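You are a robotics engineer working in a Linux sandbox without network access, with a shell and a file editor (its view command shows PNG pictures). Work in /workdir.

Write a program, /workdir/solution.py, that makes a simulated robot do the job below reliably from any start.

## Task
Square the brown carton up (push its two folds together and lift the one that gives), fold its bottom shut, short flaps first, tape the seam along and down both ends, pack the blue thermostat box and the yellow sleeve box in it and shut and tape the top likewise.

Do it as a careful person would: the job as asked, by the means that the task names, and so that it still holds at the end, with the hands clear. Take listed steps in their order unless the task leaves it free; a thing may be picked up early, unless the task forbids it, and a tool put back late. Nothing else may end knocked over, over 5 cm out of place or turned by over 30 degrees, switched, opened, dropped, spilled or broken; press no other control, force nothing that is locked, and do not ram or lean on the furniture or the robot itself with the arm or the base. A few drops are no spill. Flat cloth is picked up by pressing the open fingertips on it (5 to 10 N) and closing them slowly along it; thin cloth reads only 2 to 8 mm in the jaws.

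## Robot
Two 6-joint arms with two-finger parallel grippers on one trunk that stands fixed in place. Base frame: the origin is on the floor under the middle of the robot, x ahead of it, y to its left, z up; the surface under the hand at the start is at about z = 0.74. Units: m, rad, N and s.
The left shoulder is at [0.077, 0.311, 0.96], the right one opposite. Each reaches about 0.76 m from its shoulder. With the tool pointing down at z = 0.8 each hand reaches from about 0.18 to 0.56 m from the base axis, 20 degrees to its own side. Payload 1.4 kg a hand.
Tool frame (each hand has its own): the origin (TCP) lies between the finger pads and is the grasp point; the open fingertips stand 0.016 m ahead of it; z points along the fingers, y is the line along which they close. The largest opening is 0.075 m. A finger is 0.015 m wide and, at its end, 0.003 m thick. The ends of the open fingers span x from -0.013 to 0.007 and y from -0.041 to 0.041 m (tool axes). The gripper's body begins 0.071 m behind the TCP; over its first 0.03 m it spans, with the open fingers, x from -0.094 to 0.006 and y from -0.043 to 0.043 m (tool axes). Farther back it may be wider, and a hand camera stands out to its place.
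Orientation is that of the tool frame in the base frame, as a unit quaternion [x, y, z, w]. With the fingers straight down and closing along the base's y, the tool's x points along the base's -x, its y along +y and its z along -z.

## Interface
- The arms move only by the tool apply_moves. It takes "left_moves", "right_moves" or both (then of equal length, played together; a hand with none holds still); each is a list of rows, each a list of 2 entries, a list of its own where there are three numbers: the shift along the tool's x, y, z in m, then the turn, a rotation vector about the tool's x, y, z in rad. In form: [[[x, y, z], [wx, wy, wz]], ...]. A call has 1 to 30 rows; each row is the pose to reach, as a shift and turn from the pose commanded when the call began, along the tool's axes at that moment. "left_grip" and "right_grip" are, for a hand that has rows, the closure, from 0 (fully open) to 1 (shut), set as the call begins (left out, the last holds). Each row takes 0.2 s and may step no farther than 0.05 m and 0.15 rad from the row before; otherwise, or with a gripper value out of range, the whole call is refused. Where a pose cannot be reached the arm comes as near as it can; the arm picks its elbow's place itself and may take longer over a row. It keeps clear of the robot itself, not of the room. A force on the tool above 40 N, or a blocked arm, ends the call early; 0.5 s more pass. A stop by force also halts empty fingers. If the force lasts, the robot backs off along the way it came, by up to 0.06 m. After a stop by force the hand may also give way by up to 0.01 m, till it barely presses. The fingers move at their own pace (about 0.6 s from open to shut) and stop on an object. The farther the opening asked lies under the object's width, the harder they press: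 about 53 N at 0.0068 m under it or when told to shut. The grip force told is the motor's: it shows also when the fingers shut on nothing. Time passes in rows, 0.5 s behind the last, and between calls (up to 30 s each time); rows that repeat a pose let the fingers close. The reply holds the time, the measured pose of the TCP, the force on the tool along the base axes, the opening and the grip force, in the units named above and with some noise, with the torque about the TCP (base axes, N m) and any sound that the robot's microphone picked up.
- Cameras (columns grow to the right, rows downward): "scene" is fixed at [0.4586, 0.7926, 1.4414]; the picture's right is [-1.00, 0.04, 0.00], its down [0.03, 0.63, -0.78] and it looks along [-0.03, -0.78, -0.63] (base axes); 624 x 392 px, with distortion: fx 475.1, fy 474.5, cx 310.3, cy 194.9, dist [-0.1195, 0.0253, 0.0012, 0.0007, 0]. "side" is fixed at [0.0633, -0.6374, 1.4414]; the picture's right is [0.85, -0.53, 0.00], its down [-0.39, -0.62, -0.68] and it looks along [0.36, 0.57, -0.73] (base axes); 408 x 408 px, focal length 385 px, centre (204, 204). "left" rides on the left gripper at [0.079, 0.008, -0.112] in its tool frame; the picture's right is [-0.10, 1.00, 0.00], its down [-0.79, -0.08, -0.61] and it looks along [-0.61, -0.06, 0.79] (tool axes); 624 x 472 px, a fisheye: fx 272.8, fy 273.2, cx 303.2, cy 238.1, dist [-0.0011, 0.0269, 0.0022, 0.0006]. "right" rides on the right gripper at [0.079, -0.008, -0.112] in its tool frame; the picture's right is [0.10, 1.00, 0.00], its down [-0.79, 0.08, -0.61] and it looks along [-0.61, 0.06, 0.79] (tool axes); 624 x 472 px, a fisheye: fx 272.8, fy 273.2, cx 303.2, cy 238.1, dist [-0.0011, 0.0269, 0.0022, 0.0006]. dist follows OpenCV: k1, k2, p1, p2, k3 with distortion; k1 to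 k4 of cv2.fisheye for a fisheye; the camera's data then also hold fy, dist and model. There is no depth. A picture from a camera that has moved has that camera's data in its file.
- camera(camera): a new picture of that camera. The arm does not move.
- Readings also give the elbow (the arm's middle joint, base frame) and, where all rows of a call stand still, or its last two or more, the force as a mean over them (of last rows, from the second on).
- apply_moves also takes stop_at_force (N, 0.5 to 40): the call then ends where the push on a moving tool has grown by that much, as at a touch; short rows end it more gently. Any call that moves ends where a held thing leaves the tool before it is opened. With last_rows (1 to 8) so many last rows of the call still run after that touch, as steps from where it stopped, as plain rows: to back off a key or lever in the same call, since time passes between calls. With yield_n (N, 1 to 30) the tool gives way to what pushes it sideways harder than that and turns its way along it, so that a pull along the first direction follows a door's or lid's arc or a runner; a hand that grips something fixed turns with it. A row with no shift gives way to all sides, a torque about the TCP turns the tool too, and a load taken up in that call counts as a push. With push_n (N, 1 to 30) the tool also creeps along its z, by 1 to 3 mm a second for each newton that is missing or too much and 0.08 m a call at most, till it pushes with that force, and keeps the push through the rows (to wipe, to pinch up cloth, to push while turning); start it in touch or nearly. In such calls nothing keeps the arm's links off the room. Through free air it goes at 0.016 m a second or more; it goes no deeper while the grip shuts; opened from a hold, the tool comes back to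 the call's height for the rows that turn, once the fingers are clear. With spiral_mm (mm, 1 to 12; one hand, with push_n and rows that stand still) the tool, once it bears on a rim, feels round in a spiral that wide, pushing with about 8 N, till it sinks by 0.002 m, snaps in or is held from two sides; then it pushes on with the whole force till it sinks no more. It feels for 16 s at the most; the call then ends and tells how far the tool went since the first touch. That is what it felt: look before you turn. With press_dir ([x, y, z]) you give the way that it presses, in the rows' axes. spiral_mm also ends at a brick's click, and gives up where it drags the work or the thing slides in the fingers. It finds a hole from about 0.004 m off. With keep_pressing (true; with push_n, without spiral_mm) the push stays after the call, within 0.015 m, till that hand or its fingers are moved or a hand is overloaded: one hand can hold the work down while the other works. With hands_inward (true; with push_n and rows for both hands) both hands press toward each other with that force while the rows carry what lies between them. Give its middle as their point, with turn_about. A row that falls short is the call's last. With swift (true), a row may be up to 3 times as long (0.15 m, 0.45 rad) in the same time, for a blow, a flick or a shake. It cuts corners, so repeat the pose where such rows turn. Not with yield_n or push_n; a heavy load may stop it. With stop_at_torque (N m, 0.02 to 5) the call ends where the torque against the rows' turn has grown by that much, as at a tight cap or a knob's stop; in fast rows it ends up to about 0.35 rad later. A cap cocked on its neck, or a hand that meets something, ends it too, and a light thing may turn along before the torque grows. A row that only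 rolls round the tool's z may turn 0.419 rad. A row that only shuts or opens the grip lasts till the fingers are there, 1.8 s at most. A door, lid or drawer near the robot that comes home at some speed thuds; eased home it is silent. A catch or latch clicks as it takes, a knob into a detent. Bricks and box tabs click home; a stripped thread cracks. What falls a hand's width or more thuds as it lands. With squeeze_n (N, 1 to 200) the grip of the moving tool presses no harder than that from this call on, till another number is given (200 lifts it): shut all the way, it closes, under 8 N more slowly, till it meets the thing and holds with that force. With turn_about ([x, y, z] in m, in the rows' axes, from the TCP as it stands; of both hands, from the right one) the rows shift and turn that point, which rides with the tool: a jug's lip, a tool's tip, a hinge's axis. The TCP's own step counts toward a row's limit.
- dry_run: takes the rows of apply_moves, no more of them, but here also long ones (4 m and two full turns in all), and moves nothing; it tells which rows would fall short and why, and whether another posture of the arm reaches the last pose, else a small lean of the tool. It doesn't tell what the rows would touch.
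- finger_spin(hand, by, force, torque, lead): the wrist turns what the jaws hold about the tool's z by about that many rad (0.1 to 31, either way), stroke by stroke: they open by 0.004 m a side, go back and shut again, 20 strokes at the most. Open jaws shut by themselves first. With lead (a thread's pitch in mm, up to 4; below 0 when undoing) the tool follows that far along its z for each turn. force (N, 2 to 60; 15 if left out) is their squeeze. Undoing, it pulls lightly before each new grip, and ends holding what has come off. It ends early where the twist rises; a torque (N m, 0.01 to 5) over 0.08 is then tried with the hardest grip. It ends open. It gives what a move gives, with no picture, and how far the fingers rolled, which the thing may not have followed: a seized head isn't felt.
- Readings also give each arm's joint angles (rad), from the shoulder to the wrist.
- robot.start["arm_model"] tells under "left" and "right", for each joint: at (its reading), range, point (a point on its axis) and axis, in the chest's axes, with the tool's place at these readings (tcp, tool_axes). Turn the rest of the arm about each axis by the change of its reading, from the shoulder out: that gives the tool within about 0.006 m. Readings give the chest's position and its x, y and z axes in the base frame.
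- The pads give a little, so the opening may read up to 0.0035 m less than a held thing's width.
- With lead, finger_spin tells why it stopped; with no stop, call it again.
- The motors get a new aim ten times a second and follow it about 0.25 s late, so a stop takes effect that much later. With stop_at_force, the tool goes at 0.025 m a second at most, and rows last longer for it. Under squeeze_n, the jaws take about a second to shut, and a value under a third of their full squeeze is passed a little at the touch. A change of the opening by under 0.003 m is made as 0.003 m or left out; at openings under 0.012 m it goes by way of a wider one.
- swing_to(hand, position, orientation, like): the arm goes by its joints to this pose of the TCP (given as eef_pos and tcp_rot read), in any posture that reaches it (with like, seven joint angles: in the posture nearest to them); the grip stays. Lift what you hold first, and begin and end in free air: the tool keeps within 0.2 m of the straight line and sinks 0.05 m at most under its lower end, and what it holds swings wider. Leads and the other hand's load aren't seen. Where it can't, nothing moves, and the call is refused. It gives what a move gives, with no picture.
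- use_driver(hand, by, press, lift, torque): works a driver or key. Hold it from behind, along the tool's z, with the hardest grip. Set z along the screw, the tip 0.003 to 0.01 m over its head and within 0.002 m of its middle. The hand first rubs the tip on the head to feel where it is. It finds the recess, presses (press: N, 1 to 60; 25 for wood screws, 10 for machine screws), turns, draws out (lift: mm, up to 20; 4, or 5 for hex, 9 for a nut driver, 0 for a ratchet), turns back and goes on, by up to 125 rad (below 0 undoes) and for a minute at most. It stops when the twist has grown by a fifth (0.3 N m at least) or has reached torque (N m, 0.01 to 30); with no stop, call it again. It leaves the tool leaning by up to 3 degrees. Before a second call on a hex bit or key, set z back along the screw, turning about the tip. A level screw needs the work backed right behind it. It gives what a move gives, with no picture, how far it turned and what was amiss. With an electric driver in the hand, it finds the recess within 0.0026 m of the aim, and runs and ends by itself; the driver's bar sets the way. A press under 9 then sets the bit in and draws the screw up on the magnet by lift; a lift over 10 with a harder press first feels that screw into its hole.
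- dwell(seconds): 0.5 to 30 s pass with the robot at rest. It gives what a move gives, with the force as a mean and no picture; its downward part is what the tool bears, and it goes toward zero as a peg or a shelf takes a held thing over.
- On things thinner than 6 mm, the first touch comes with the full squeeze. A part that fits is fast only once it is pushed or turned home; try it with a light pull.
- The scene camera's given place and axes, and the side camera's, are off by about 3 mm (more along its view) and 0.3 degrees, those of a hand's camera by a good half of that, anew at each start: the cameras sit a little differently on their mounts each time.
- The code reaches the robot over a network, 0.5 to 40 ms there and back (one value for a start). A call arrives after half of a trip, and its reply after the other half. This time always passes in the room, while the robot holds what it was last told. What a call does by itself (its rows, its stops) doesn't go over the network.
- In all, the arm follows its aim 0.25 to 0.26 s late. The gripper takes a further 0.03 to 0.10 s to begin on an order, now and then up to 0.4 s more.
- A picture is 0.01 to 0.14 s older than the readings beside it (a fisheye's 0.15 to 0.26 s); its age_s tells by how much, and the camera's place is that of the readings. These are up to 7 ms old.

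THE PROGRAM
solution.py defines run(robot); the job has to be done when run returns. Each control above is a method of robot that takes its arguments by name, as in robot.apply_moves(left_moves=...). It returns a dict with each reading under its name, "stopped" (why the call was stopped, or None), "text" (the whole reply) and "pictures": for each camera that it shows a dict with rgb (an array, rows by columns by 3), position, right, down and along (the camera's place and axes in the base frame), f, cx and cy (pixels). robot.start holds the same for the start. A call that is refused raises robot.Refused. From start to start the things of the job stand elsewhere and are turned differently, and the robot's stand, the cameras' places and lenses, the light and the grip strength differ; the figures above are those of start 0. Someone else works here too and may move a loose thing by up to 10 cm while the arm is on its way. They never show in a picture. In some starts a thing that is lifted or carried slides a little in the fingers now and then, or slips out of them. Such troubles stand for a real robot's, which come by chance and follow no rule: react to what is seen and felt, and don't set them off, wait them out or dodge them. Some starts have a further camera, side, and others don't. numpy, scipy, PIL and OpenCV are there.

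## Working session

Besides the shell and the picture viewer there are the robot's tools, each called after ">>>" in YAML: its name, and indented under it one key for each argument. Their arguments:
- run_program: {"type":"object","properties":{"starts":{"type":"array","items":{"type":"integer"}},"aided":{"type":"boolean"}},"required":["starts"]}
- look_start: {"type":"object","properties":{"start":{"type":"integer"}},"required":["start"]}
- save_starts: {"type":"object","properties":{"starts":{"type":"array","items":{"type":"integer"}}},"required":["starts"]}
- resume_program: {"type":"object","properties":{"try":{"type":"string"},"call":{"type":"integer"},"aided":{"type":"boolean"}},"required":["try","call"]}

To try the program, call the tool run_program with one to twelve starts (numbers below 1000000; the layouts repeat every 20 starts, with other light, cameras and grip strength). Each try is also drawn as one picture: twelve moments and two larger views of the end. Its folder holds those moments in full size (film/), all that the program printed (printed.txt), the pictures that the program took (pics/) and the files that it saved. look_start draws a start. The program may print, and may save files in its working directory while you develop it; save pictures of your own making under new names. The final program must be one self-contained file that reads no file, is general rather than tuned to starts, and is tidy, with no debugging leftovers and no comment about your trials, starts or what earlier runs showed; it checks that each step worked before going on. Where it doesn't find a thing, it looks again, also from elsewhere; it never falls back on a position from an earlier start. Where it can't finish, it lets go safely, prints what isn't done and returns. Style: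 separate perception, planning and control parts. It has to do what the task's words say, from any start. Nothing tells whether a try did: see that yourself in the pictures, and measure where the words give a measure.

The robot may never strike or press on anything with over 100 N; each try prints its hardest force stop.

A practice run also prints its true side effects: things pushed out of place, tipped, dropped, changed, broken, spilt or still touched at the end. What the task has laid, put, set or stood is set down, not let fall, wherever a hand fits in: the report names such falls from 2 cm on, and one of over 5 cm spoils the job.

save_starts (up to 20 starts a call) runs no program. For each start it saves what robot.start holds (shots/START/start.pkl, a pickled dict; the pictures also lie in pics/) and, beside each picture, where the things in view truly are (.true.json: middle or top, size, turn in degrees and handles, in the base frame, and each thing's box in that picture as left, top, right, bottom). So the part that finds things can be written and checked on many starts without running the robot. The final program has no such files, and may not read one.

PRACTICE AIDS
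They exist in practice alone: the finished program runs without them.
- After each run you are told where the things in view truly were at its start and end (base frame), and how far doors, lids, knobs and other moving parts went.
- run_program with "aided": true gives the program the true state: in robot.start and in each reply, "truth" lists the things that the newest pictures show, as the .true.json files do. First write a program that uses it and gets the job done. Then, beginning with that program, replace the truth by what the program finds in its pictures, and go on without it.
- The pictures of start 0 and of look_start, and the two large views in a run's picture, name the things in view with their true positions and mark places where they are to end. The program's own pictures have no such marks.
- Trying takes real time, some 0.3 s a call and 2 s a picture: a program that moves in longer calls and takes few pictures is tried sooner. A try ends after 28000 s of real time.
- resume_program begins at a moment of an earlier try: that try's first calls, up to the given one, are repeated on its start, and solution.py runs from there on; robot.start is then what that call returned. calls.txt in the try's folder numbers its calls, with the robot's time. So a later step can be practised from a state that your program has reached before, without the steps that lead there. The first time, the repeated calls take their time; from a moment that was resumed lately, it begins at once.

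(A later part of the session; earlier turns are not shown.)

```bash
cd /workdir && wc -l src/* && cat src/c_see.py
```

```text
   328 src/a_geom.py
   284 src/b_things.py
   416 src/c_see.py
   174 src/d_plan.py
   579 src/e_ways.py
   265 src/f_control.py
   197 src/g_steps.py
   230 src/h_carton.py
    89 src/i_flaps.py
   223 src/j_tape.py
   126 src/y_run.py
    88 src/z_dev.py
  2999 total


# ---------------------------------------------------------------------------------------------
# Perception
# ---------------------------------------------------------------------------------------------

def ramp(value, low, high):
    return np.clip((value - low) / (high - low), 0, 1)


def smooth(image, sigma):
    return cv2.GaussianBlur(image, (0, 0), sigma)


def lookup(image, uv):
    """An image's values at pixel positions (..., 2), interpolated; 0 outside of it."""
    flat = np.asarray(uv, np.float32).reshape(-1, 2)
    count = len(flat)
    flat = np.pad(flat, ((0, -count % 256 + 256), (0, 0))).reshape(-1, 256, 2)
    values = cv2.remap(image, flat, None, cv2.INTER_LINEAR)
    return values.ravel()[:count].reshape(np.shape(uv)[:-1])


def cast(origin, rays, blocks):
    """How far each ray runs to the first block; infinity where it meets none."""
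    reach = np.full(rays.shape[:-1], np.inf)
    for block in blocks:
        local = rays @ block.pose.R + 1e-12
        middle = ((block.pose.p - origin) @ block.pose.R) / local
        half = block.half / np.abs(local)
        enter, leave = (middle - half).max(axis=-1), (middle + half).min(axis=-1)
        reach = np.where((enter < leave) & (enter > 0), np.minimum(reach, enter), reach)
    return reach


FINGER_HULL = np.array([
    (x, y, z) for x, thickness, z in ((0.007, 0.003, 0.016), (-0.01, 0.003, 0.016),
                                      (0.007, 0.02, -0.03), (0.007, 0.032, -0.06),
                                      (0.007, 0.032, -0.075), (-0.094, 0.032, -0.055))
    for y in (0, thickness)])
HOUSING_HULL = np.array([(x, y, z) for x in (0.012, -0.094) for y in (-0.05, 0.05)
                         for z in (-0.066, -0.11, -0.2)])


class Picture:
    """A picture with its lens, the camera's pose and how well that is known (m, degrees).

    'spheres' (centres, radii) and 'screens' (blocks) are what may stand in the way of the view.
    """

    def __init__(self, name, data, camera, doubt, spheres):
        self.name, self.camera, self.doubt = name, camera, doubt
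        self.spheres, self.screens = spheres, []
        self.data = data #dev
        self.fisheye = data.get("model") == "fisheye"
        self.focal = np.array([data["f"], data.get("fy") or data["f"]], float)
        self.middle = np.array([data["cx"], data["cy"]], float)
        self.dist = np.zeros(5) if data.get("dist") is None else np.array(data["dist"], float)
        self.rgb = smooth(np.asarray(data["rgb"], np.float32), 0.6)
        rows, columns = np.indices(self.rgb.shape[:2])
        self.usable = np.ones(rows.shape, np.float32)
        if self.fisheye:
            self.usable[np.hypot(columns - self.middle[0], rows - self.middle[1]) > 305] = 0
        self.maps = {}
        self._balance()

    def _balance(self):
        """Colour as warmth (red over blue) and greenness, both nought for the picture's greys."""
        r, g, b = np.log(np.moveaxis(self.rgb, -1, 0) + 4)
        warm, green = r - b, g - (r + b) / 2
        self.light = self.rgb.max(axis=-1)
        grey = (np.abs(warm) < 0.25) & (np.abs(green) < 0.06) & (np.abs(self.light - 140) < 100)
        if grey.sum() > 2000:
            warm, green = warm - np.median(warm[grey]), green - np.median(green[grey])
        self.warm, self.green = warm, green

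    def hide(self, points, border=5):
        """Marks the outline round these points as not to be used."""
        outline = cv2.convexHull(self.project(points).round().astype(np.int32))
        cv2.fillConvexPoly(self.usable, outline, 0)
        cv2.polylines(self.usable, [outline], True, 0, 2 * border)

    def hide_gripper(self, tool, opening):
        self.hide(tool @ HOUSING_HULL)
        for side in (1, -1):
            self.hide(tool @ ((FINGER_HULL + Y * opening / 2) * [1, side, 1]))

    def project(self, points, camera=None):
        camera = camera or self.camera
        x, y, z = np.moveaxis((points - camera.p) @ camera.R, -1, 0)
        k = self.dist
        if self.fisheye:
            radius = np.hypot(x, y) + 1e-12
            angle = np.minimum(np.arctan2(radius, z), 1.6)
            scale = angle * np.polyval([*k[3::-1], 1], angle ** 2) / radius
            return self.middle + self.focal * np.stack([x * scale, y * scale], axis=-1)
        x, y = x / np.maximum(z, 1e-3), y / np.maximum(z, 1e-3)
        return self.middle + self.focal * self._distort(np.stack([x, y], axis=-1))

    def _distort(self, xy):
        k, (x, y) = self.dist, np.moveaxis(xy, -1, 0)
        r2 = np.minimum(x * x + y * y, 1.2)
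        gain = 1 + r2 * (k[0] + r2 * (k[1] + r2 * k[4]))
        return np.stack([x * gain + 2 * k[2] * x * y + k[3] * (r2 + 2 * x * x),
                         y * gain + k[2] * (r2 + 2 * y * y) + 2 * k[3] * x * y], axis=-1)

    def rays(self, uv, camera=None):
        seen = (np.asarray(uv, float) - self.middle) / self.focal
        if self.fisheye:
            angle = radius = np.linalg.norm(seen, axis=-1, keepdims=True) + 1e-12
            for _ in range(6):
                angle = radius / np.polyval([*self.dist[3::-1], 1], angle ** 2)
            local = np.concatenate([seen / radius * np.sin(angle), np.cos(angle)], axis=-1)
        else:
            xy = seen
            for _ in range(8):
                xy = xy + seen - self._distort(xy)
            local = unit(np.concatenate([xy, np.ones_like(xy[..., :1])], axis=-1))
        return local @ (camera or self.camera).R.T

    def clear_view(self, points, camera=None):
        """Whether these points are in the picture with nothing before them."""
        camera = camera or self.camera
        distance = np.linalg.norm(points - camera.p, axis=-1)
        rays = unit(points - camera.p)
        clear = lookup(self.usable, self.project(points, camera)) > 0.99
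        clear &= cast(camera.p, rays, [SHELF, MAST] + self.screens) > distance
        centres, radii = self.spheres[0] - camera.p, self.spheres[1] + 0.008
        along = rays @ centres.T
        hit = ((centres ** 2).sum(axis=-1) - along ** 2 < radii ** 2) & (along > 0)
        return clear & ~(hit & (along < distance[..., None] + radii)).any(axis=-1)

    def on_level(self, uv, height):
        """Where the rays through these pixels meet a level plane, 2 m away at the most."""
        rays = self.rays(uv)
        drop = np.maximum(self.camera.p[2] - height, 0.05)
        reach = np.minimum(drop / np.maximum(-rays[..., 2], 1e-3), 2)
        return self.camera.p + rays * reach[..., None]

    def evidence(self, colour):
        """For each pixel 1 if it has the colour, -1 if not, 0 if it shows something known."""
        rows, columns = np.indices(self.usable.shape)[:, 2::4, 2::4]
        clear = self.clear_view(self.on_level(np.stack([columns, rows], axis=-1), TABLE))
        return (2 * self.map(colour) - 1) * cv2.resize(np.float32(clear), self.usable.shape[::-1])

    def map(self, colour):
        """For each pixel, how much it looks like this colour, from 0 to 1."""
        if colour not in self.maps:
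            self.maps[colour] = COLOURS[colour](self).astype(np.float32)
        return self.maps[colour]


def camera_pose(data):
    return Pose(data["position"], frame(data["along"], data["right"]))


class Eyes:
    """Takes pictures and knows where their cameras are."""

    def __init__(self, robot, body):
        self.robot, self.body = robot, body
        pictures = robot.start["pictures"]
        self.mounts = {hand: body.readings[hand].inv() @ camera_pose(pictures[hand])
                       for hand in HANDS}
        self.fixed = [name for name in pictures if name not in HANDS]

    def take(self, *names):
        return [self.develop(name, self.robot.camera(camera=name)["pictures"][name])
                for name in names]

    def develop(self, name, data):
        body = self.body
        spheres = [np.concatenate(part)
                   for part in zip(*[body.spheres(hand) for hand in HANDS if hand != name])]
        if name not in HANDS:
            return Picture(name, data, camera_pose(data), (0.003, 0.3), spheres)
        arm, mount = body.arms[name], self.mounts[name]
        q = IDEAL[name].joints(camera_pose(data) @ mount.inv())
        doubt = (0.005, 3.0) if arm is IDEAL[name] else (0.002, 0.4)
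        picture = Picture(name, data, arm.camera(q, mount), doubt, spheres)
        picture.hide_gripper(arm.tool(q), body.opening[name])
        picture.joints, picture.mount = q, mount
        return picture


def card_colour(p):
    return ramp(p.warm, 0.17, 0.37) * ramp(np.abs(p.green - 0.045), 0.2, 0.12)


def red_colour(p):
    return ramp(-p.green, 0.1, 0.26) * ramp(p.warm, 0.15, 0.3)


def filled(colour):
    """A colour map with the white labels inside its patches filled in."""
    mask = cv2.dilate((colour > 0.5).astype(np.uint8), np.ones((3, 3)))
    hulls = np.zeros_like(mask)
    for contour in cv2.findContours(mask, cv2.RETR_EXTERNAL, cv2.CHAIN_APPROX_SIMPLE)[0]:
        cv2.fillConvexPoly(hulls, cv2.convexHull(contour), 1)
    return np.maximum(colour, cv2.erode(hulls, np.ones((3, 3))))


def blue_colour(p):
    return filled(ramp(-p.warm, 0.18, 0.45) * ramp(np.abs(p.green), 0.25, 0.15) * (p.light > 30))


def yellow_colour(p):
    return filled(ramp(p.warm, 0.18, 0.45) * ramp(p.green / np.maximum(p.warm, 0.3), 0.2, 0.27))


COLOURS = {"card": card_colour, "red": red_colour, "blue": blue_colour, "yellow": yellow_colour}
EDGE_SPACING = 7.0


def outline(picture, camera, blocks):
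    """Samples of the blocks' common outline: block numbers, points in the blocks' own frames,
    and the directions, square to the line of sight, that lead out of the outline."""
    numbers, spots, outward = [], [], []
    for number, block in enumerate(blocks):
        eye = block.pose.inv() @ camera.p
        for axis in range(3):
            i, j = (axis + 1) % 3, (axis + 2) % 3
            for a, b in ((1, 1), (1, -1), (-1, 1), (-1, -1)):
                if (a * eye[i] > block.half[i]) == (b * eye[j] > block.half[j]):
                    continue
                middle, along = np.zeros(3), np.eye(3)[axis]
                middle[[i, j]] = a * block.half[i], b * block.half[j]
                ends = unit([middle - eye + along * block.half[axis] * s for s in (1, -1)])
                count = int(np.linalg.norm(ends[0] - ends[1]) * picture.focal[0] / EDGE_SPACING)
                normal = unit(np.cross(along, middle - eye))
                normal = block.pose.R @ normal * np.sign(normal @ middle)
                for share in (np.arange(count) + 0.5) / max(count, 1):
                    numbers.append(number)
                    spots.append(middle + along * block.half[axis] * (2 * share - 1))
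                    outward.append(normal)
    numbers, spots = np.array(numbers, int), np.reshape(spots, (-1, 3))
    outward = np.reshape(outward, (-1, 3))
    points = place_spots(blocks, numbers, spots)
    keep = picture.clear_view(points, camera)
    for pixels in (0.2, 3.0):
        beside = unit(points - camera.p) + outward * pixels / picture.focal[0]
        keep &= np.isinf(cast(camera.p, beside, blocks))
    return numbers[keep], spots[keep], outward[keep]


def place_spots(blocks, numbers, spots):
    origins = np.array([block.pose.p for block in blocks])[numbers]
    rotations = np.array([block.pose.R for block in blocks])[numbers]
    return origins + np.einsum("nij,nj->ni", rotations, spots)


def find_edges(picture, camera, colour, points, outward, reach):
    """Looks along the outward directions for where the colour ends. Returns the normals, in the
    camera's frame, of the planes of sight through the edges, and which of them were found."""
    depth = 4
    steps = np.arange(-reach - depth, reach + depth + 1) / picture.focal[0]
    sight = unit(points - camera.p)
    uv = picture.project(camera.p + sight[:, None] + outward[:, None] * steps[:, None], camera)
    profile, usable = lookup(picture.map(colour), uv), lookup(picture.usable, uv) > 0.99
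    windows = np.lib.stride_tricks.sliding_window_view(profile, 2 * depth + 1, axis=1)
    whole = np.lib.stride_tricks.sliding_window_view(usable, 2 * depth + 1, axis=1).all(axis=-1)
    drop = (windows[..., :depth].mean(axis=-1) - windows[..., depth + 1:].mean(axis=-1)) * whole
    offsets = np.arange(-reach, reach + 1)
    best = np.argmax(drop - 0.25 * np.abs(offsets) / reach, axis=1)
    rows = np.arange(len(best))
    window = windows[rows, best]
    inner, outer = window[:, :2].mean(axis=1), window[:, -2:].mean(axis=1)
    share = np.clip((window - outer[:, None]) / np.maximum(inner - outer, 0.2)[:, None], 0, 1)
    angle = (offsets[best] + share.sum(axis=1) - depth - 0.5) / picture.focal[0]
    return unit(outward - sight * angle[:, None]) @ camera.R, drop[rows, best] > 0.5


class Fit:
    """Fits a thing's outline to pictures. 'doubts' names the measures that may change, and by how
    much; each camera may shift within its own doubt.

    Afterward: thing, cameras, errors (of the measures), for each picture the edge samples that are
    'seen' and that 'match' an edge of the thing's colour, and the 'quality', their ratio over all.
    """

    EDGE_NOISE = 2.5
    further_doubts = ()

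    def __init__(self, thing, doubts, pictures, reaches=(16, 10, 6, 4)):
        self.guess, self.names, self.pictures = thing, list(doubts), pictures
        self.scale = np.concatenate([list(doubts.values()), self.further_doubts]
                                    + [np.repeat(p.doubt, 3) for p in pictures])
        state = np.zeros(len(self.scale))
        for reach in reaches:
            edges = self._measure(state, reach)
            state = self._solve(state, edges, reach)
        self.thing, self.cameras = self._thing(state), self._cameras(state)
        errors = np.sqrt(np.diag(np.linalg.inv(self.information))) * self.scale
        self.errors = dict(zip(self.names, errors))
        misses = self._misses(self.thing.blocks(), self.cameras, edges)
        self.match = np.array([(np.abs(miss) < 2.5).sum() for miss in misses])
        self.quality = self.match.sum() / max(self.seen.sum(), 1)

    def _thing(self, state):
        return self.guess.but(**{name: getattr(self.guess, name) + change
                                 for name, change in zip(self.names, state * self.scale)})

    def _mounted_cameras(self, further):
        return [picture.camera for picture in self.pictures]

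    def _cameras(self, state):
        further, shifts = np.split((state * self.scale)[len(self.names):],
                                   [len(self.further_doubts)])
        return [nudged(camera, shift)
                for camera, shift in zip(self._mounted_cameras(further), shifts.reshape(-1, 6))]

    def _measure(self, state, reach):
        blocks, edges, seen = self._thing(state).blocks(), [], []
        for picture, camera in zip(self.pictures, self._cameras(state)):
            numbers, spots, outward = outline(picture, camera, blocks)
            points = place_spots(blocks, numbers, spots)
            planes, found = find_edges(picture, camera, self.guess.colour, points, outward, reach)
            edges.append((numbers[found], spots[found], planes[found]))
            seen.append(len(found))
        self.seen = np.array(seen)
        return edges

    def _misses(self, blocks, cameras, edges):
        """For each picture, how many pixels each sample lies off its edge."""
        misses = []
        for picture, camera, (numbers, spots, planes) in zip(self.pictures, cameras, edges):
            sights = unit(place_spots(blocks, numbers, spots) - camera.p) @ camera.R
            misses.append((sights * planes).sum(axis=1) * picture.focal[0])
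        return misses

    def _solve(self, state, edges, reach):
        blocks, cameras = self._thing(state).blocks(), self._cameras(state)
        misses, slopes = np.concatenate(self._misses(blocks, cameras, edges)), []
        for k, varied in enumerate(state + np.eye(len(state)) * 0.01):
            scene = (self._thing(varied).blocks(), cameras) if k < len(self.names) else (
                blocks, self._cameras(varied))
            slopes.append((np.concatenate(self._misses(*scene, edges)) - misses) / 0.01)
        slopes, change = np.array(slopes), np.zeros(len(state))
        for width in np.geomspace(2 * reach, max(reach / 3, 1.5), 8):
            weights = 1 / (1 + ((misses + change @ slopes) / width) ** 2) ** 2
            weighted = slopes * weights / self.EDGE_NOISE ** 2
            self.information = weighted @ slopes.T + np.eye(len(state))
            change = -np.linalg.solve(self.information, weighted @ misses + state)
        return state + change


class Calibration(Fit):
    """A fit that also finds one arm's errors, from its camera's pictures in several postures.
    Afterward 'arm' is the arm as it truly stands."""

    further_doubts = ARM_DOUBTS

    def __init__(self, hand, thing, doubts, pictures):
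        self.hand = hand
        super().__init__(thing, doubts, pictures, (44, 30, 18, 10, 6, 4))

    def _mounted_cameras(self, further):
        self.arm = Arm(self.hand, further)
        return [self.arm.camera(p.joints, p.mount) if p.name == self.hand else p.camera
                for p in self.pictures]


def search(thing, pictures, distance=np.inf, turn=180.0):
    """Finds where on the table, within a distance and a turn of its present place, the thing best
    covers pixels of its colour. Returns it and the share of its probes that agree, per picture."""
    points, signs = thing.probes()
    maps = [picture.evidence(thing.colour) for picture in pictures]
    rng = np.random.default_rng(0)

    def offsets(yaws):
        return points @ np.swapaxes(rz(yaws), -1, -2) + Z * (TABLE + thing.z)

    def allowed(places):
        x, y, yaw = places.T
        return places[(np.hypot(x - thing.x, y - thing.y) <= distance) & (np.abs(x - 0.52) < 0.36)
                      & (np.abs(y + 0.2) < 0.62) & (np.abs(wrap(yaw - thing.yaw)) <= turn)]

    def agreement(places):
        world = offsets(places[:, 2]) + (places * [1, 1, 0])[:, None]
        return np.array([(lookup(evidence, picture.project(world)) * signs).mean(axis=1)
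                         for picture, evidence in zip(pictures, maps)])

    places = [np.array([[thing.x, thing.y, thing.yaw]])]
    for picture, evidence in zip(pictures, maps):
        pixels = np.argwhere(evidence > 0.3)[:, ::-1]
        if len(pixels):
            yaws = thing.yaw + rng.uniform(-turn, turn, 8000)
            picks = rng.choice(np.flatnonzero(signs > 0), len(yaws))
            probes = offsets(yaws)[np.arange(len(yaws)), picks]
            spots = picture.on_level(rng.choice(pixels, len(yaws)), probes[:, 2]) - probes
            places.append(allowed(np.column_stack([spots[:, :2], yaws]))[:700])
    places = np.vstack(places)
    for spread in (1, 0.6, 0.3, 0.15):
        best = places[np.argsort(-agreement(places).sum(axis=0))[:int(60 * spread)]]
        scatter = rng.normal(size=(500, 3)) * spread * [0.015, 0.015, 8]
        places = np.vstack([best, allowed(rng.choice(best, 500) + scatter)])
    scores = agreement(places)
    best = np.argmax(scores.sum(axis=0))
    return thing.but(**dict(zip(("x", "y", "yaw"), places[best]))), scores[:, best]


def tape_contrast(carton, pictures, tail):
    """How much more orange than the card beside it the tape's track looks, at stations along the
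    seam and so far down both ends. It is minus infinity where no picture shows a station."""
    ends = [((0, side * (LENGTH / 2 + CARD), -depth), side * Y)
            for side, depth in product((-1, 1), np.linspace(0.012, tail, 3))]
    seam = [((0, y, CARD / 2), Z) for y in np.linspace(-0.095, 0.095, 11)]
    stations, normals = np.swapaxes(ends + seam, 0, 1)
    rim, best = carton.rim, -np.inf
    for picture, side in product(pictures, (1, -1)):
        tape, card = (rim @ (stations + side * across * X) for across in (0.01, 0.045))
        facing = (unit(picture.camera.p - tape) @ rim.R * normals).sum(axis=1) > 0.4
        seen = facing & picture.clear_view(tape) & picture.clear_view(card)
        warmth = lookup(smooth(picture.warm, 1.2), picture.project(np.array([tape, card])))
        best = np.maximum(best, np.where(seen, warmth[0] - warmth[1], -np.inf))
    return best
```

```bash
cd /workdir && cat src/f_control.py
```

```text
# ---------------------------------------------------------------------------------------------
# Control
# ---------------------------------------------------------------------------------------------

class Stopped(Trouble):
    """A move ended early."""


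class Body:
    """Both arms. Poses that go in and out are true ones; 'aims' are what the robot is told, which
    allow for the arms' errors and for how far their soft joints yield to loads."""

    def __init__(self, robot):
        self.robot, self.arms = robot, dict(IDEAL)
        self._read(robot.start)
        self.aims = dict(self.readings)
        self.closure = {hand: 1 - self.opening[hand] / OPEN for hand in HANDS}
        self.carried = {hand: [] for hand in HANDS}
        self.adrift, self.heard = set(), ""

    def _read(self, reply):
        self.readings = {hand: Pose(reply[hand + "_eef_pos"],
                                    Rotation.from_quat(reply[hand + "_tcp_rot"]).as_matrix())
                         for hand in HANDS}
        self.q = {hand: np.delete(reply[hand + "_joint angles"], 2) for hand in HANDS}
        self.opening = {hand: reply[hand + "_gripper_width"] for hand in HANDS}

    def pose(self, hand):
        return self.arms[hand].tool(self.q[hand])

    def lag(self, hand):
        """Distance and angle by which a hand is held back from its aim."""
        return self.aims[hand].apart(self.readings[hand])

    def spheres(self, hand):
        return self.arms[hand].spheres(self.q[hand], hand_spheres(self.opening[hand]))

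    def aim(self, hand, pose):
        arm = self.arms[hand]
        q = arm.reach(pose)
        weights = [(weight * Z, pose @ point) for weight, point in self.carried[hand]]
        q = (q + arm.torques(q, getattr(pose, "loads", [])) * (1 / MOTOR_STIFFNESS + arm.give)
             + arm.torques(q, weights) * (1 / CARRYING_STIFFNESS + arm.give))
        return IDEAL[hand].tool(np.clip(q, JOINT_LOW + 0.005, JOINT_HIGH - 0.005))

    def move(self, step=0.03, turn=7.0, rest=0, grip=None, warily=False, **ways):
        """Moves one hand or both, in step with each other, through the poses given under their
        names; each row is at most 'step' and 'turn' long. 'rest' rows let the arms settle."""
        ways = {hand: [self.aim(hand, pose) for pose in way] for hand, way in ways.items()}
        options = {"stop_at_force": 25} if warily else {}
        for _ in range(4):
            ways = self._play(self._rows(ways, step, turn, rest), grip, **options)
            if not any(ways.values()):
                return
        raise Stopped("a move stops again and again")

    def _rows(self, ways, step, turn, rest):
        rows, last = {hand: [] for hand in ways}, {hand: self.aims[hand] for hand in ways}
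        for k in range(max(map(len, ways.values()))):
            goals = {hand: way[min(k, len(way) - 1)] for hand, way in ways.items()}
            lengths = np.array([last[hand].apart(goals[hand]) for hand in ways]) / [step, turn]
            shares = np.linspace(0, 1, int(lengths.max()) + 2)[1:]
            for hand in ways:
                rows[hand] += [last[hand].toward(goals[hand], share) for share in shares]
            last = goals
        return {hand: rows[hand] + [last[hand]] * rest for hand in ways}

    def grip(self, hands, closure, squeeze=200, rows=4):
        """Sets the closure, from 0 (open) to 1 (shut), with the hands held still."""
        self._play({hand: [self.aims[hand]] * rows for hand in hands}, closure, squeeze_n=squeeze)

    def relax(self, hand):
        """Stops a hand from straining against what it holds."""
        self.move(rest=1, **{hand: [self.pose(hand)]})

    def _play(self, rows, closure, **options):
        """Returns the rows that are left after a stop that does no harm."""
        for first in range(0, len(next(iter(rows.values()))), 30):
            order = dict(options)
            for hand, poses in rows.items():
                steps = [self.aims[hand].inv() @ pose for pose in poses[first:first + 30]]
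                order[hand + "_moves"] = [[s.p.tolist(), to_rotvec(s.R).tolist()] for s in steps]
                if closure is not None:
                    order[hand + "_grip"] = self.closure[hand] = float(closure)
            try:
                reply = self.robot.apply_moves(**order)
            except self.robot.Refused as refusal:
                raise Trouble(f"a move was refused: {refusal}") from refusal
            self._read(reply)
            self.heard += "".join(line for line in reply["text"].splitlines() if "heard" in line)
            self.aims.update({hand: poses[:first + 30][-1] for hand, poses in rows.items()})
            log_move(self, rows, reply) #dev
            if reply["stopped"] or "out of reach" in reply["text"]:
                self.aims.update({hand: self.readings[hand] for hand in rows})
                self.adrift.update(rows)
                return self._after_stop(reply, {hand: rows[hand][first:] for hand in rows})
        return {}

    def _after_stop(self, reply, rows):
        """It does no harm if a row falls just short, or if something that merely touched open
        jaws leaves them."""
        brushed = re.search(r"row (\d+) \((\w+) hand\): the held", reply["stopped"] or "")
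        short = re.search(r"row (\d+).*short by ([\d.]+) m and ([\d.]+) rad", reply["text"])
        if brushed and self.closure[brushed[2]] < 1:
            return {hand: poses[int(brushed[1]) - 1:] for hand, poses in rows.items()}
        if short and not reply["stopped"] and float(short[2]) < 0.012 and float(short[3]) < 0.15:
            done = int(short[1])
            if all(poses[done - 1].near(poses[-1], 0.001, 0.1) for poses in rows.values()):
                return {}
            return {hand: poses[done:] for hand, poses in rows.items()}
        raise Stopped(f"a move stopped: {reply['stopped'] or 'out of reach'}")

    def follow(self, hand, knots, grip=None, rest=3):
        """Runs through a joint-space route in free air."""
        count = int(np.abs(np.diff(knots, axis=0)).max(axis=1).sum() / 0.1) + 2
        way = [self.arms[hand].tool(q) for q in sample_routes(knots[None], count)[0][1:]]
        self.move(step=0.045, turn=8.3, rest=rest, grip=grip, **{hand: way})
        if hand in self.adrift and not self.carried[hand]:
            self.aims[hand] = self.readings[hand]
            self.adrift.discard(hand)


UNKNOWN = Block(Pose([0.55, -0.2, TABLE]), [0.8, 1.4, 0.12])
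RESTS = {hand: Pose([0.27, 0.47 * SIDE[hand], 1.0], rz(35 * SIDE[hand]) @ DOWN) for hand in HANDS}


class Cell:
    """The robot and what it knows of the table: moves that keep clear, looks that keep track."""

    def __init__(self, robot):
        self.body = Body(robot)
        self.eyes = Eyes(robot, self.body)
        self.things, self.alternatives, self.unknown = {}, [], [UNKNOWN]
        self.held, self.taken_from, self.homes = dict.fromkeys(HANDS), {}, {}
        self.engaged, self.lost, self.packed = set(), {}, []

    # Moving

    def obstacles(self, *ignored):
        return [block for name, thing in self.things.items() if name not in ignored
                for block in thing.solids()]

    def room(self, hand, ignored=(), opening=None, held=None, alone=False):
        body, held = self.body, held or self.held[hand]
        spheres = [hand_spheres(body.opening[hand] if opening is None else opening)]
        if held:
            spheres += [block.spheres() for block in held.but(origin=Pose()).solids()]
        other = None if alone else (self.room(OTHER[hand], alone=True), body.q[OTHER[hand]])
        blocks = self.unknown + self.obstacles(*ignored)
        return Room(body.arms[hand], np.vstack(spheres), blocks, other)

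    def rooms(self, *ignored, opening=0.0):
        """For planning: each arm's room without the other arm."""
        return {hand: self.room(hand, ignored, opening, alone=True) for hand in HANDS}

    def barred(self, hand, q):
        """Whether the other arm is in the way of these joint angles."""
        room = self.room(hand)
        return room.gap_to(q, *room.other) < WANTED_GAP

    def travel(self, hand, goal, grip=None):
        """Takes a hand to a pose, or to joint angles, by a clear way."""
        body = self.body
        q = body.arms[hand].reach(goal) if isinstance(goal, Pose) else goal
        if self.barred(hand, q):
            self.rest(OTHER[hand])
        room = self.room(hand, opening=None if grip is None else OPEN * (1 - grip))
        body.follow(hand, find_route(room, body.q[hand], q), grip)

    def take_up(self, stances, grip):
        """Takes the hands to their poses, first the one whose way is free."""
        arms = self.body.arms
        for hand in sorted(stances, key=lambda h: self.barred(h, arms[h].joints(stances[h]))):
            self.travel(hand, stances[hand], grip)

    def rest(self, *hands):
        for hand in hands:
            if self.free(hand) and self.body.pose(hand).apart(RESTS[hand])[0] > 0.02:
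                q = self.body.arms[hand].joints(RESTS[hand])
                self.body.follow(hand, find_route(self.room(hand), self.body.q[hand], q))

    def free(self, hand):
        return not self.held[hand] and hand not in self.engaged

    def go_to_view(self, hand, target, towards, **limits):
        """Takes the hand's camera near a place, to where it has the target in view."""
        q, places = viewpoints(self.room(hand), self.eyes.mounts[hand], np.array(target), **limits)
        cost = (np.linalg.norm(places - towards, axis=1)
                + 0.03 * np.linalg.norm(q - self.body.q[hand], axis=1))
        self.travel(hand, q[np.argmin(cost)])

    # Looking

    def view(self, hand, target, towards, **limits):
        self.go_to_view(hand, target, towards, **limits)
        return self.eyes.take(hand)

    def screen(self, pictures, name):
        """Tells the pictures what may hide the named thing."""
        blocks = self.obstacles(name)
        for hand, held in self.held.items():
            if held:
                blocks += held.but(origin=self.body.pose(hand)).solids()
        for picture in pictures:
            picture.screens = [block.grown(0.006) for block in blocks]

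    def measure(self, guesses, pictures, distance=0.14, turn=40):
        """Fits the best of some guesses at a thing, from where they are or else from wherever they
        are found near there. Returns nothing unless the pictures show it well."""
        self.screen(pictures, guesses[0].name)
        fits = [Fit(guess, guess.doubts, pictures) for guess in guesses]
        if max(fit.quality for fit in fits) < 0.8:
            fits += [Fit(search(guess, pictures, distance, turn)[0], guess.doubts, pictures)
                     for guess in guesses]
        fit = max(fits, key=lambda f: f.match.sum() * f.quality)
        log_fit(fit) #dev
        vague = max(fit.errors["x"], fit.errors["y"], 0.002 * fit.errors["yaw"]) > 0.006
        return None if vague or fit.quality < 0.55 else fit.thing

    def expect(self, carton, *others):
        """Notes what the carton is about to become. The next look also tries what it was."""
        self.alternatives = [self.things["carton"], *others]
        self.things["carton"] = carton

    def look(self, name, hands=HANDS):
        """Brings a thing up to date. If need be, the hands go where they see it better."""
        guesses = [self.things[name]] + [t for t in self.alternatives if t.name == name]
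        found = self.measure(guesses, self.eyes.take("scene", *hands))
        self.things[name] = found or self.seek(guesses, hands)
        self.alternatives = [t for t in self.alternatives if t.name != name]
        return self.things[name]

    def seek(self, guesses, hands=HANDS, distance=0.14, turn=40):
        """Looks for a thing from several sides until it is found."""
        middle = np.mean([block.pose.p for block in guesses[0].blocks()], axis=0)
        pictures = []
        for round_, azimuth in enumerate((100, 160, 60)):
            for hand in list(filter(self.free, hands)) or filter(self.free, HANDS):
                place = middle + 0.3 * heading(SIDE[hand] * azimuth, -50)
                with suppress(Trouble):
                    pictures += self.view(hand, middle, place, far=0.5)
            found = self.measure(guesses, pictures + self.eyes.take(*self.eyes.fixed),
                                 distance * (1 + round_), min(turn * (1 + round_ / 2), 180))
            if found:
                return found
            hands = HANDS
        raise Trouble(f"the {guesses[0].name} is not to be seen")

    def approach(self, name, plan, *arguments, grip=1, eyes=None):
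        """Takes the hands near a thing and looks at it from there, over again until it is where it
        was expected. plan(cell, thing, *arguments) gives the hands' stances and the details of what
        they are to do. Returns the thing and these details."""
        stances, details = plan(self, self.things[name], *arguments)
        for _ in range(4):
            expected = self.things[name]
            self.take_up(stances, grip)
            thing = self.look(name, eyes or tuple(stances))
            stances, details = plan(self, thing, *arguments)
            if thing.moved_from(expected) < 0.02:
                self.take_up({hand: stance for hand, stance in stances.items()
                              if not self.body.pose(hand).near(stance, 0.03, 16)}, grip)
                return thing, details
        raise Trouble(f"the {name} does not stay in its place")
```

```bash
cd /workdir && cat src/a_geom.py
```

```text
"""Erects a carton, packs two boxes in it and tapes it shut, with two arms.

The parts are geometry, perception, planning, control and the steps of the job.
Places are in the base frame, in metres and newtons. Angles that are written out are degrees.
"""
import re
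from collections import namedtuple
from contextlib import suppress
from itertools import product

import cv2
import numpy as np
from scipy.optimize import least_squares
from scipy.spatial.transform import Rotation

# ---------------------------------------------------------------------------------------------
# Geometry
# ---------------------------------------------------------------------------------------------

DEG = np.pi / 180
TABLE = 0.74
X, Y, Z = np.eye(3)
DOWN = np.diag([-1.0, 1.0, -1.0])
HANDS = ("left", "right")
SIDE = {"left": 1.0, "right": -1.0}
OTHER = {"left": "right", "right": "left"}


class Trouble(Exception):
    """A step did not work."""


def unit(v):
    v = np.asarray(v, float)
    return v / (np.linalg.norm(v, axis=-1, keepdims=True) + 1e-12)


def about(axis, angle):
    """Rotations about a coordinate axis (0, 1 or 2), for an angle or an array of them in rad."""
    i, j = (axis + 1) % 3, (axis + 2) % 3
    R = np.zeros(np.shape(angle) + (3, 3))
    R[..., axis, axis] = 1
    R[..., i, i] = R[..., j, j] = np.cos(angle)
    R[..., j, i] = np.sin(angle)
    R[..., i, j] = -R[..., j, i]
    return R


def rx(degrees):
    return about(0, degrees * DEG)


def ry(degrees):
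    return about(1, degrees * DEG)


def rz(degrees):
    return about(2, degrees * DEG)


def sin(degrees):
    return np.sin(degrees * DEG)


def cos(degrees):
    return np.cos(degrees * DEG)


def wrap(degrees, period=360):
    return (degrees + period / 2) % period - period / 2


def from_rotvec(w):
    return Rotation.from_rotvec(w).as_matrix()


def to_rotvec(R):
    return Rotation.from_matrix(R).as_rotvec()


def frame(z, x):
    """The rotation with this z axis whose x axis is nearest to the one given."""
    z = unit(z)
    x = unit(np.asarray(x, float) - z * (z @ x))
    return np.column_stack([x, np.cross(z, x), z])


def heading(azimuth, dip=0.0):
    return np.array([cos(azimuth) * cos(dip), sin(azimuth) * cos(dip), -sin(dip)])


class Pose:
    """A place and an orientation; pose @ other composes poses or carries points."""

    def __init__(self, p=(0, 0, 0), R=np.eye(3)):
        self.p, self.R = np.array(p, float), np.array(R, float)

    def __matmul__(self, other):
        if isinstance(other, Pose):
            return Pose(self.p + self.R @ other.p, self.R @ other.R)
        return self.p + np.asarray(other, float) @ self.R.T

    def inv(self):
        return Pose(-self.R.T @ self.p, self.R.T)

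    def shifted(self, d):
        return Pose(self.p + d, self.R)

    def raised(self, dz):
        return self.shifted(Z * dz)

    def backed(self, distance):
        return self.shifted(-self.R[:, 2] * distance)

    def toward(self, other, share):
        turn = to_rotvec(self.R.T @ other.R)
        return Pose(self.p + share * (other.p - self.p), self.R @ from_rotvec(share * turn))

    def apart(self, other):
        """Distance and angle in degrees between two poses."""
        turn = np.linalg.norm(to_rotvec(self.R.T @ other.R))
        return np.linalg.norm(self.p - other.p), turn / DEG

    def near(self, other, distance, angle):
        return bool(np.all(np.less(self.apart(other), (distance, angle))))

    @property
    def yaw(self):
        return np.arctan2(self.R[1, 0], self.R[0, 0]) / DEG


class Press(Pose):
    """A pose in which the hand exerts a force at a point."""

    def __init__(self, pose, force, point):
        super().__init__(pose.p, pose.R)
        self.loads = [(np.array(force, float), np.array(point, float))]


def on_table(x, y, yaw, z=0.0):
    return Pose([x, y, TABLE + z], rz(yaw))


# An arm has six joints, counted without the fixed third reading.

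JOINT_LOW = np.array([-2.583, -1.535, 0.49, -1.535, 0.035, -2.059])
JOINT_HIGH = np.array([3.019, 2.059, 3.054, 1.535, 3.106, 2.059])
UPPER_ARM = np.array([0, 0, 0.264])
FOREARM = np.array([0.245, 0, 0.06])
WRIST = np.array([0, 0, -0.074])
HAND = np.array([0.044, 0, 0.1663])
FINGERTIP = np.array([0, 0, 0.016])
OPEN, AJAR = 0.075, 0.6
MOTOR_STIFFNESS = np.array([120, 120, 120, 13, 13, 10])
CARRYING_STIFFNESS = np.array([300, 300, 400, 14.5, 14.5, 9])
LINK_GIVE = np.array([0, 0.05, 0.06, 0.35, 0.5, 0]) * DEG
# How far an arm may truly be from its readings: joint angles, base, camera place, camera axes.
ARM_DOUBTS = np.array([0.5, 0.7, 0.6, 4, 1.6, 4] + [0.003] * 3 + [0.0017] * 3 + [0.2] * 3)


def row_of_spheres(a, b, count, radius):
    return [(*p, radius) for p in np.linspace(a, b, count)]


# The arm's bulk, as spheres (x, y, z, radius) in the frames of its links.
LINK_SPHERES = (
    np.array(row_of_spheres((0, 0, 0.05), UPPER_ARM, 5, 0.042)),
    np.array(row_of_spheres((0, 0.018, 0), (0.06, 0.018, 0.06), 2, 0.04)
             + row_of_spheres((0, -0.018, 0), (0.06, -0.018, 0.06), 2, 0.04)
             + row_of_spheres((0.1, 0, 0.06), FOREARM, 5, 0.034)),
    np.array(row_of_spheres((0, 0, 0), WRIST, 3, 0.037) + [(0.05, 0, -0.074, 0.03)]))
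BODY_SPHERES = np.array(
    [(x, y, -0.088, 0.021) for x in (-0.074, -0.044, -0.014) for y in (-0.024, 0.024)]
    + row_of_spheres((-0.044, 0, -0.12), (-0.044, 0, -0.175), 3, 0.033)
    + row_of_spheres((0.005, 0, -0.143), (0.055, 0, -0.132), 3, 0.009)
    + [(0.086, 0, -0.128, 0.021)])
FINGER_SPHERES = np.array([
    (0, 0.002, 0.009, 0.007), (-0.008, 0.006, -0.008, 0.011), (-0.008, 0.011, -0.03, 0.014),
    (-0.032, 0.011, -0.032, 0.013), (-0.011, 0.015, -0.055, 0.017),
    (-0.044, 0.015, -0.053, 0.017), (-0.078, 0.015, -0.056, 0.017)])


def hand_spheres(opening):
    finger = FINGER_SPHERES + [0, opening / 2, 0, 0]
    return np.vstack([finger, finger * [1, -1, 1, 1], BODY_SPHERES])


def nudged(pose, change):
    """A pose shifted (m) and turned (degrees) along its own axes."""
    return pose @ Pose(change[:3], from_rotvec(change[3:] * DEG))


def joint_margin(q):
    return np.minimum(q - JOINT_LOW, JOINT_HIGH - q).min(axis=-1)


class Arm:
    """An arm's kinematics in terms of its readings. Without errors (see ARM_DOUBTS) it is the
    ideal arm that the robot itself reckons with; with them, the arm as it truly stands."""

    def __init__(self, hand, errors=None):
        self.hand, self.sign = hand, -SIDE[hand]
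        self.base = np.array([0.06, 0.3 * SIDE[hand], 0.96])
        self.offsets, self.give, self.mount_error = np.zeros(6), np.zeros(6), np.zeros(6)
        if errors is not None:
            # The readings' place is true at the arm's home, whatever the joints' errors are.
            home = Pose([0.35, 0.3 * SIDE[hand], 0.95], DOWN)
            q = self.joints(home)
            self.offsets, self.give, self.mount_error = errors[:6] * DEG, LINK_GIVE, errors[9:]
            self.base = self.base + home.p - self.tool(q).p + errors[6:9]

    def links(self, q):
        """Origins and rotations of upper arm, forearm, wrist and tool, for arrays of angles."""
        q, s = np.asarray(q, float) + self.offsets, self.sign
        waist = about(2, s * q[..., 0])
        upper = waist @ about(1, q[..., 1])
        fore = upper @ about(1, q[..., 2] - np.pi / 2)
        wrist = fore @ about(1, q[..., 3] - np.pi / 2)
        tool = wrist @ about(0, -s * (q[..., 4] - np.pi / 2)) @ about(2, -s * q[..., 5]) @ DOWN
        shoulder = self.base + 0.02 * waist[..., 0]
        elbow = shoulder + upper @ UPPER_ARM
        bend = elbow + fore @ FOREARM
        return (shoulder, upper), (elbow, fore), (bend, wrist), (
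            bend + wrist @ WRIST + tool @ HAND, tool)

    def torques(self, q, loads):
        """Joint torques with which the hand exerts these (force, point) loads."""
        (shoulder, upper), (elbow, _), (bend, wrist), (_, tool) = self.links(q)
        s, centre = self.sign, bend + wrist @ WRIST
        points = np.array([self.base, shoulder, elbow, bend, centre, centre])
        axes = np.array([s * Z, *[upper[:, 1]] * 3, -s * wrist[:, 0], s * tool[:, 2]])
        return sum((np.cross(at - points, force) * axes).sum(axis=1) for force, at in loads)

    def sag(self, q):
        """How far the links give under the arm's own weight."""
        if not self.give.any():
            return 0
        tcp, tool = self.links(q)[3]
        torques = self.torques(q, [(-7 * Z, tcp + tool @ [-0.04, 0, -0.095])])
        return self.give * torques * [0, 3.9, 1.7, 1.5, 1, 0]

    def tool(self, q):
        return Pose(*self.links(q + self.sag(q))[3])

    def camera(self, q, mount):
        return nudged(self.tool(q) @ mount, self.mount_error)

    def joints(self, pose):
        """Elbow-up readings for a tool pose; beyond reach the elbow is overstretched."""
        centre = pose.p - pose.R @ HAND - self.base
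        waist = np.arctan2(centre[1], centre[0])
        M = about(2, -waist) @ pose.R @ DOWN
        pitch = np.arctan2(M[0, 2], M[2, 2])
        sway, roll = -np.arcsin(np.clip(M[1, 2], -1, 1)), np.arctan2(M[1, 0], M[1, 1])
        out = np.hypot(centre[0], centre[1]) - 0.02 - WRIST[2] * np.sin(pitch)
        up = centre[2] - WRIST[2] * np.cos(pitch)
        a, b = UPPER_ARM[2], np.linalg.norm(FOREARM)
        stretch = (out * out + up * up - a * a - b * b) / (2 * a * b)
        bend = np.arccos(np.clip(stretch, -1, 1)) - max(stretch - 1, 0)
        shoulder = np.arctan2(out, up) - np.arctan2(b * np.sin(bend), a + b * np.cos(bend))
        elbow, s = bend + np.arctan2(FOREARM[2], FOREARM[0]), self.sign
        q = np.array([s * waist, shoulder, elbow, pitch - shoulder - elbow + np.pi,
                      np.pi / 2 - s * sway, -s * roll]) - self.offsets
        return q - self.sag(q)

    def margin(self, q):
        """How far the joints are from their limits, in rad."""
        return np.minimum(joint_margin(q), joint_margin(q + self.offsets))

    def reach(self, pose):
        """Readings for a pose. At the end of a joint's range the tool leans to get to its place."""
        q = self.joints(pose)
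        if self.margin(q) > 0.02:
            return q
        low = JOINT_LOW + 0.02 + np.maximum(-self.offsets, 0)
        high = JOINT_HIGH - 0.02 - np.maximum(self.offsets, 0)

        def miss(q):
            tool = self.tool(q)
            return np.concatenate([tool.p - pose.p, 0.03 * to_rotvec(pose.R.T @ tool.R)])

        q = least_squares(miss, np.clip(q, low + 0.001, high - 0.001), bounds=(low, high)).x
        distance, angle = self.tool(q).apart(pose)
        if angle > 3: log("lean", self.hand, pose.p, distance, angle) #dev
        if distance > 0.015 or angle > 25:
            raise Trouble(f"a pose is out of the {self.hand} arm's reach")
        return q

    def spheres(self, q, tool_spheres):
        """Centres (..., n, 3) and radii (n) of the arm with the given spheres on its tool."""
        groups = LINK_SPHERES + (tool_spheres,)
        centres = [origin[..., None, :] + group[:, :3] @ np.swapaxes(R, -1, -2)
                   for (origin, R), group in zip(self.links(q), groups)]
        return np.concatenate(centres, axis=-2), np.concatenate([g[:, 3] for g in groups])


IDEAL = {hand: Arm(hand) for hand in HANDS}


class Block:
    """A box with its pose at the middle."""

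    def __init__(self, pose, size):
        self.pose, self.half = pose, np.array(size, float) / 2

    def distance(self, points):
        beyond = np.abs((points - self.pose.p) @ self.pose.R) - self.half
        return np.linalg.norm(np.maximum(beyond, 0), axis=-1) + np.minimum(beyond.max(axis=-1), 0)

    def corners(self):
        signs = [(x, y, z) for x in (-1, 1) for y in (-1, 1) for z in (-1, 1)]
        return self.pose @ (self.half * signs)

    def grown(self, border):
        return Block(self.pose, 2 * (self.half + border))

    def spheres(self):
        """Spheres (x, y, z, radius) that roughly fill it."""
        radius = np.clip(self.half.min(), 0.01, 0.02)
        reaches = np.maximum(self.half - 0.8 * radius, 0)
        counts = np.ceil(1.2 * reaches / radius - 0.3).astype(int) + 1
        grid = product(*[np.linspace(-r, r, n) * (n > 1) for r, n in zip(reaches, counts)])
        return np.array([(*(self.pose @ point), radius) for point in grid])


SHELF = Block(Pose([0.045, 0, 0.825]), [0.254, 0.864, 0.062])
SHOULDERS = [Block(Pose([0.065, 0.3 * side, 0.93]), [0.11, 0.09, 0.14]) for side in (1, -1)]
MAST = Block(Pose([-0.06, 0, 1.3]), [0.07, 0.07, 0.9])
```

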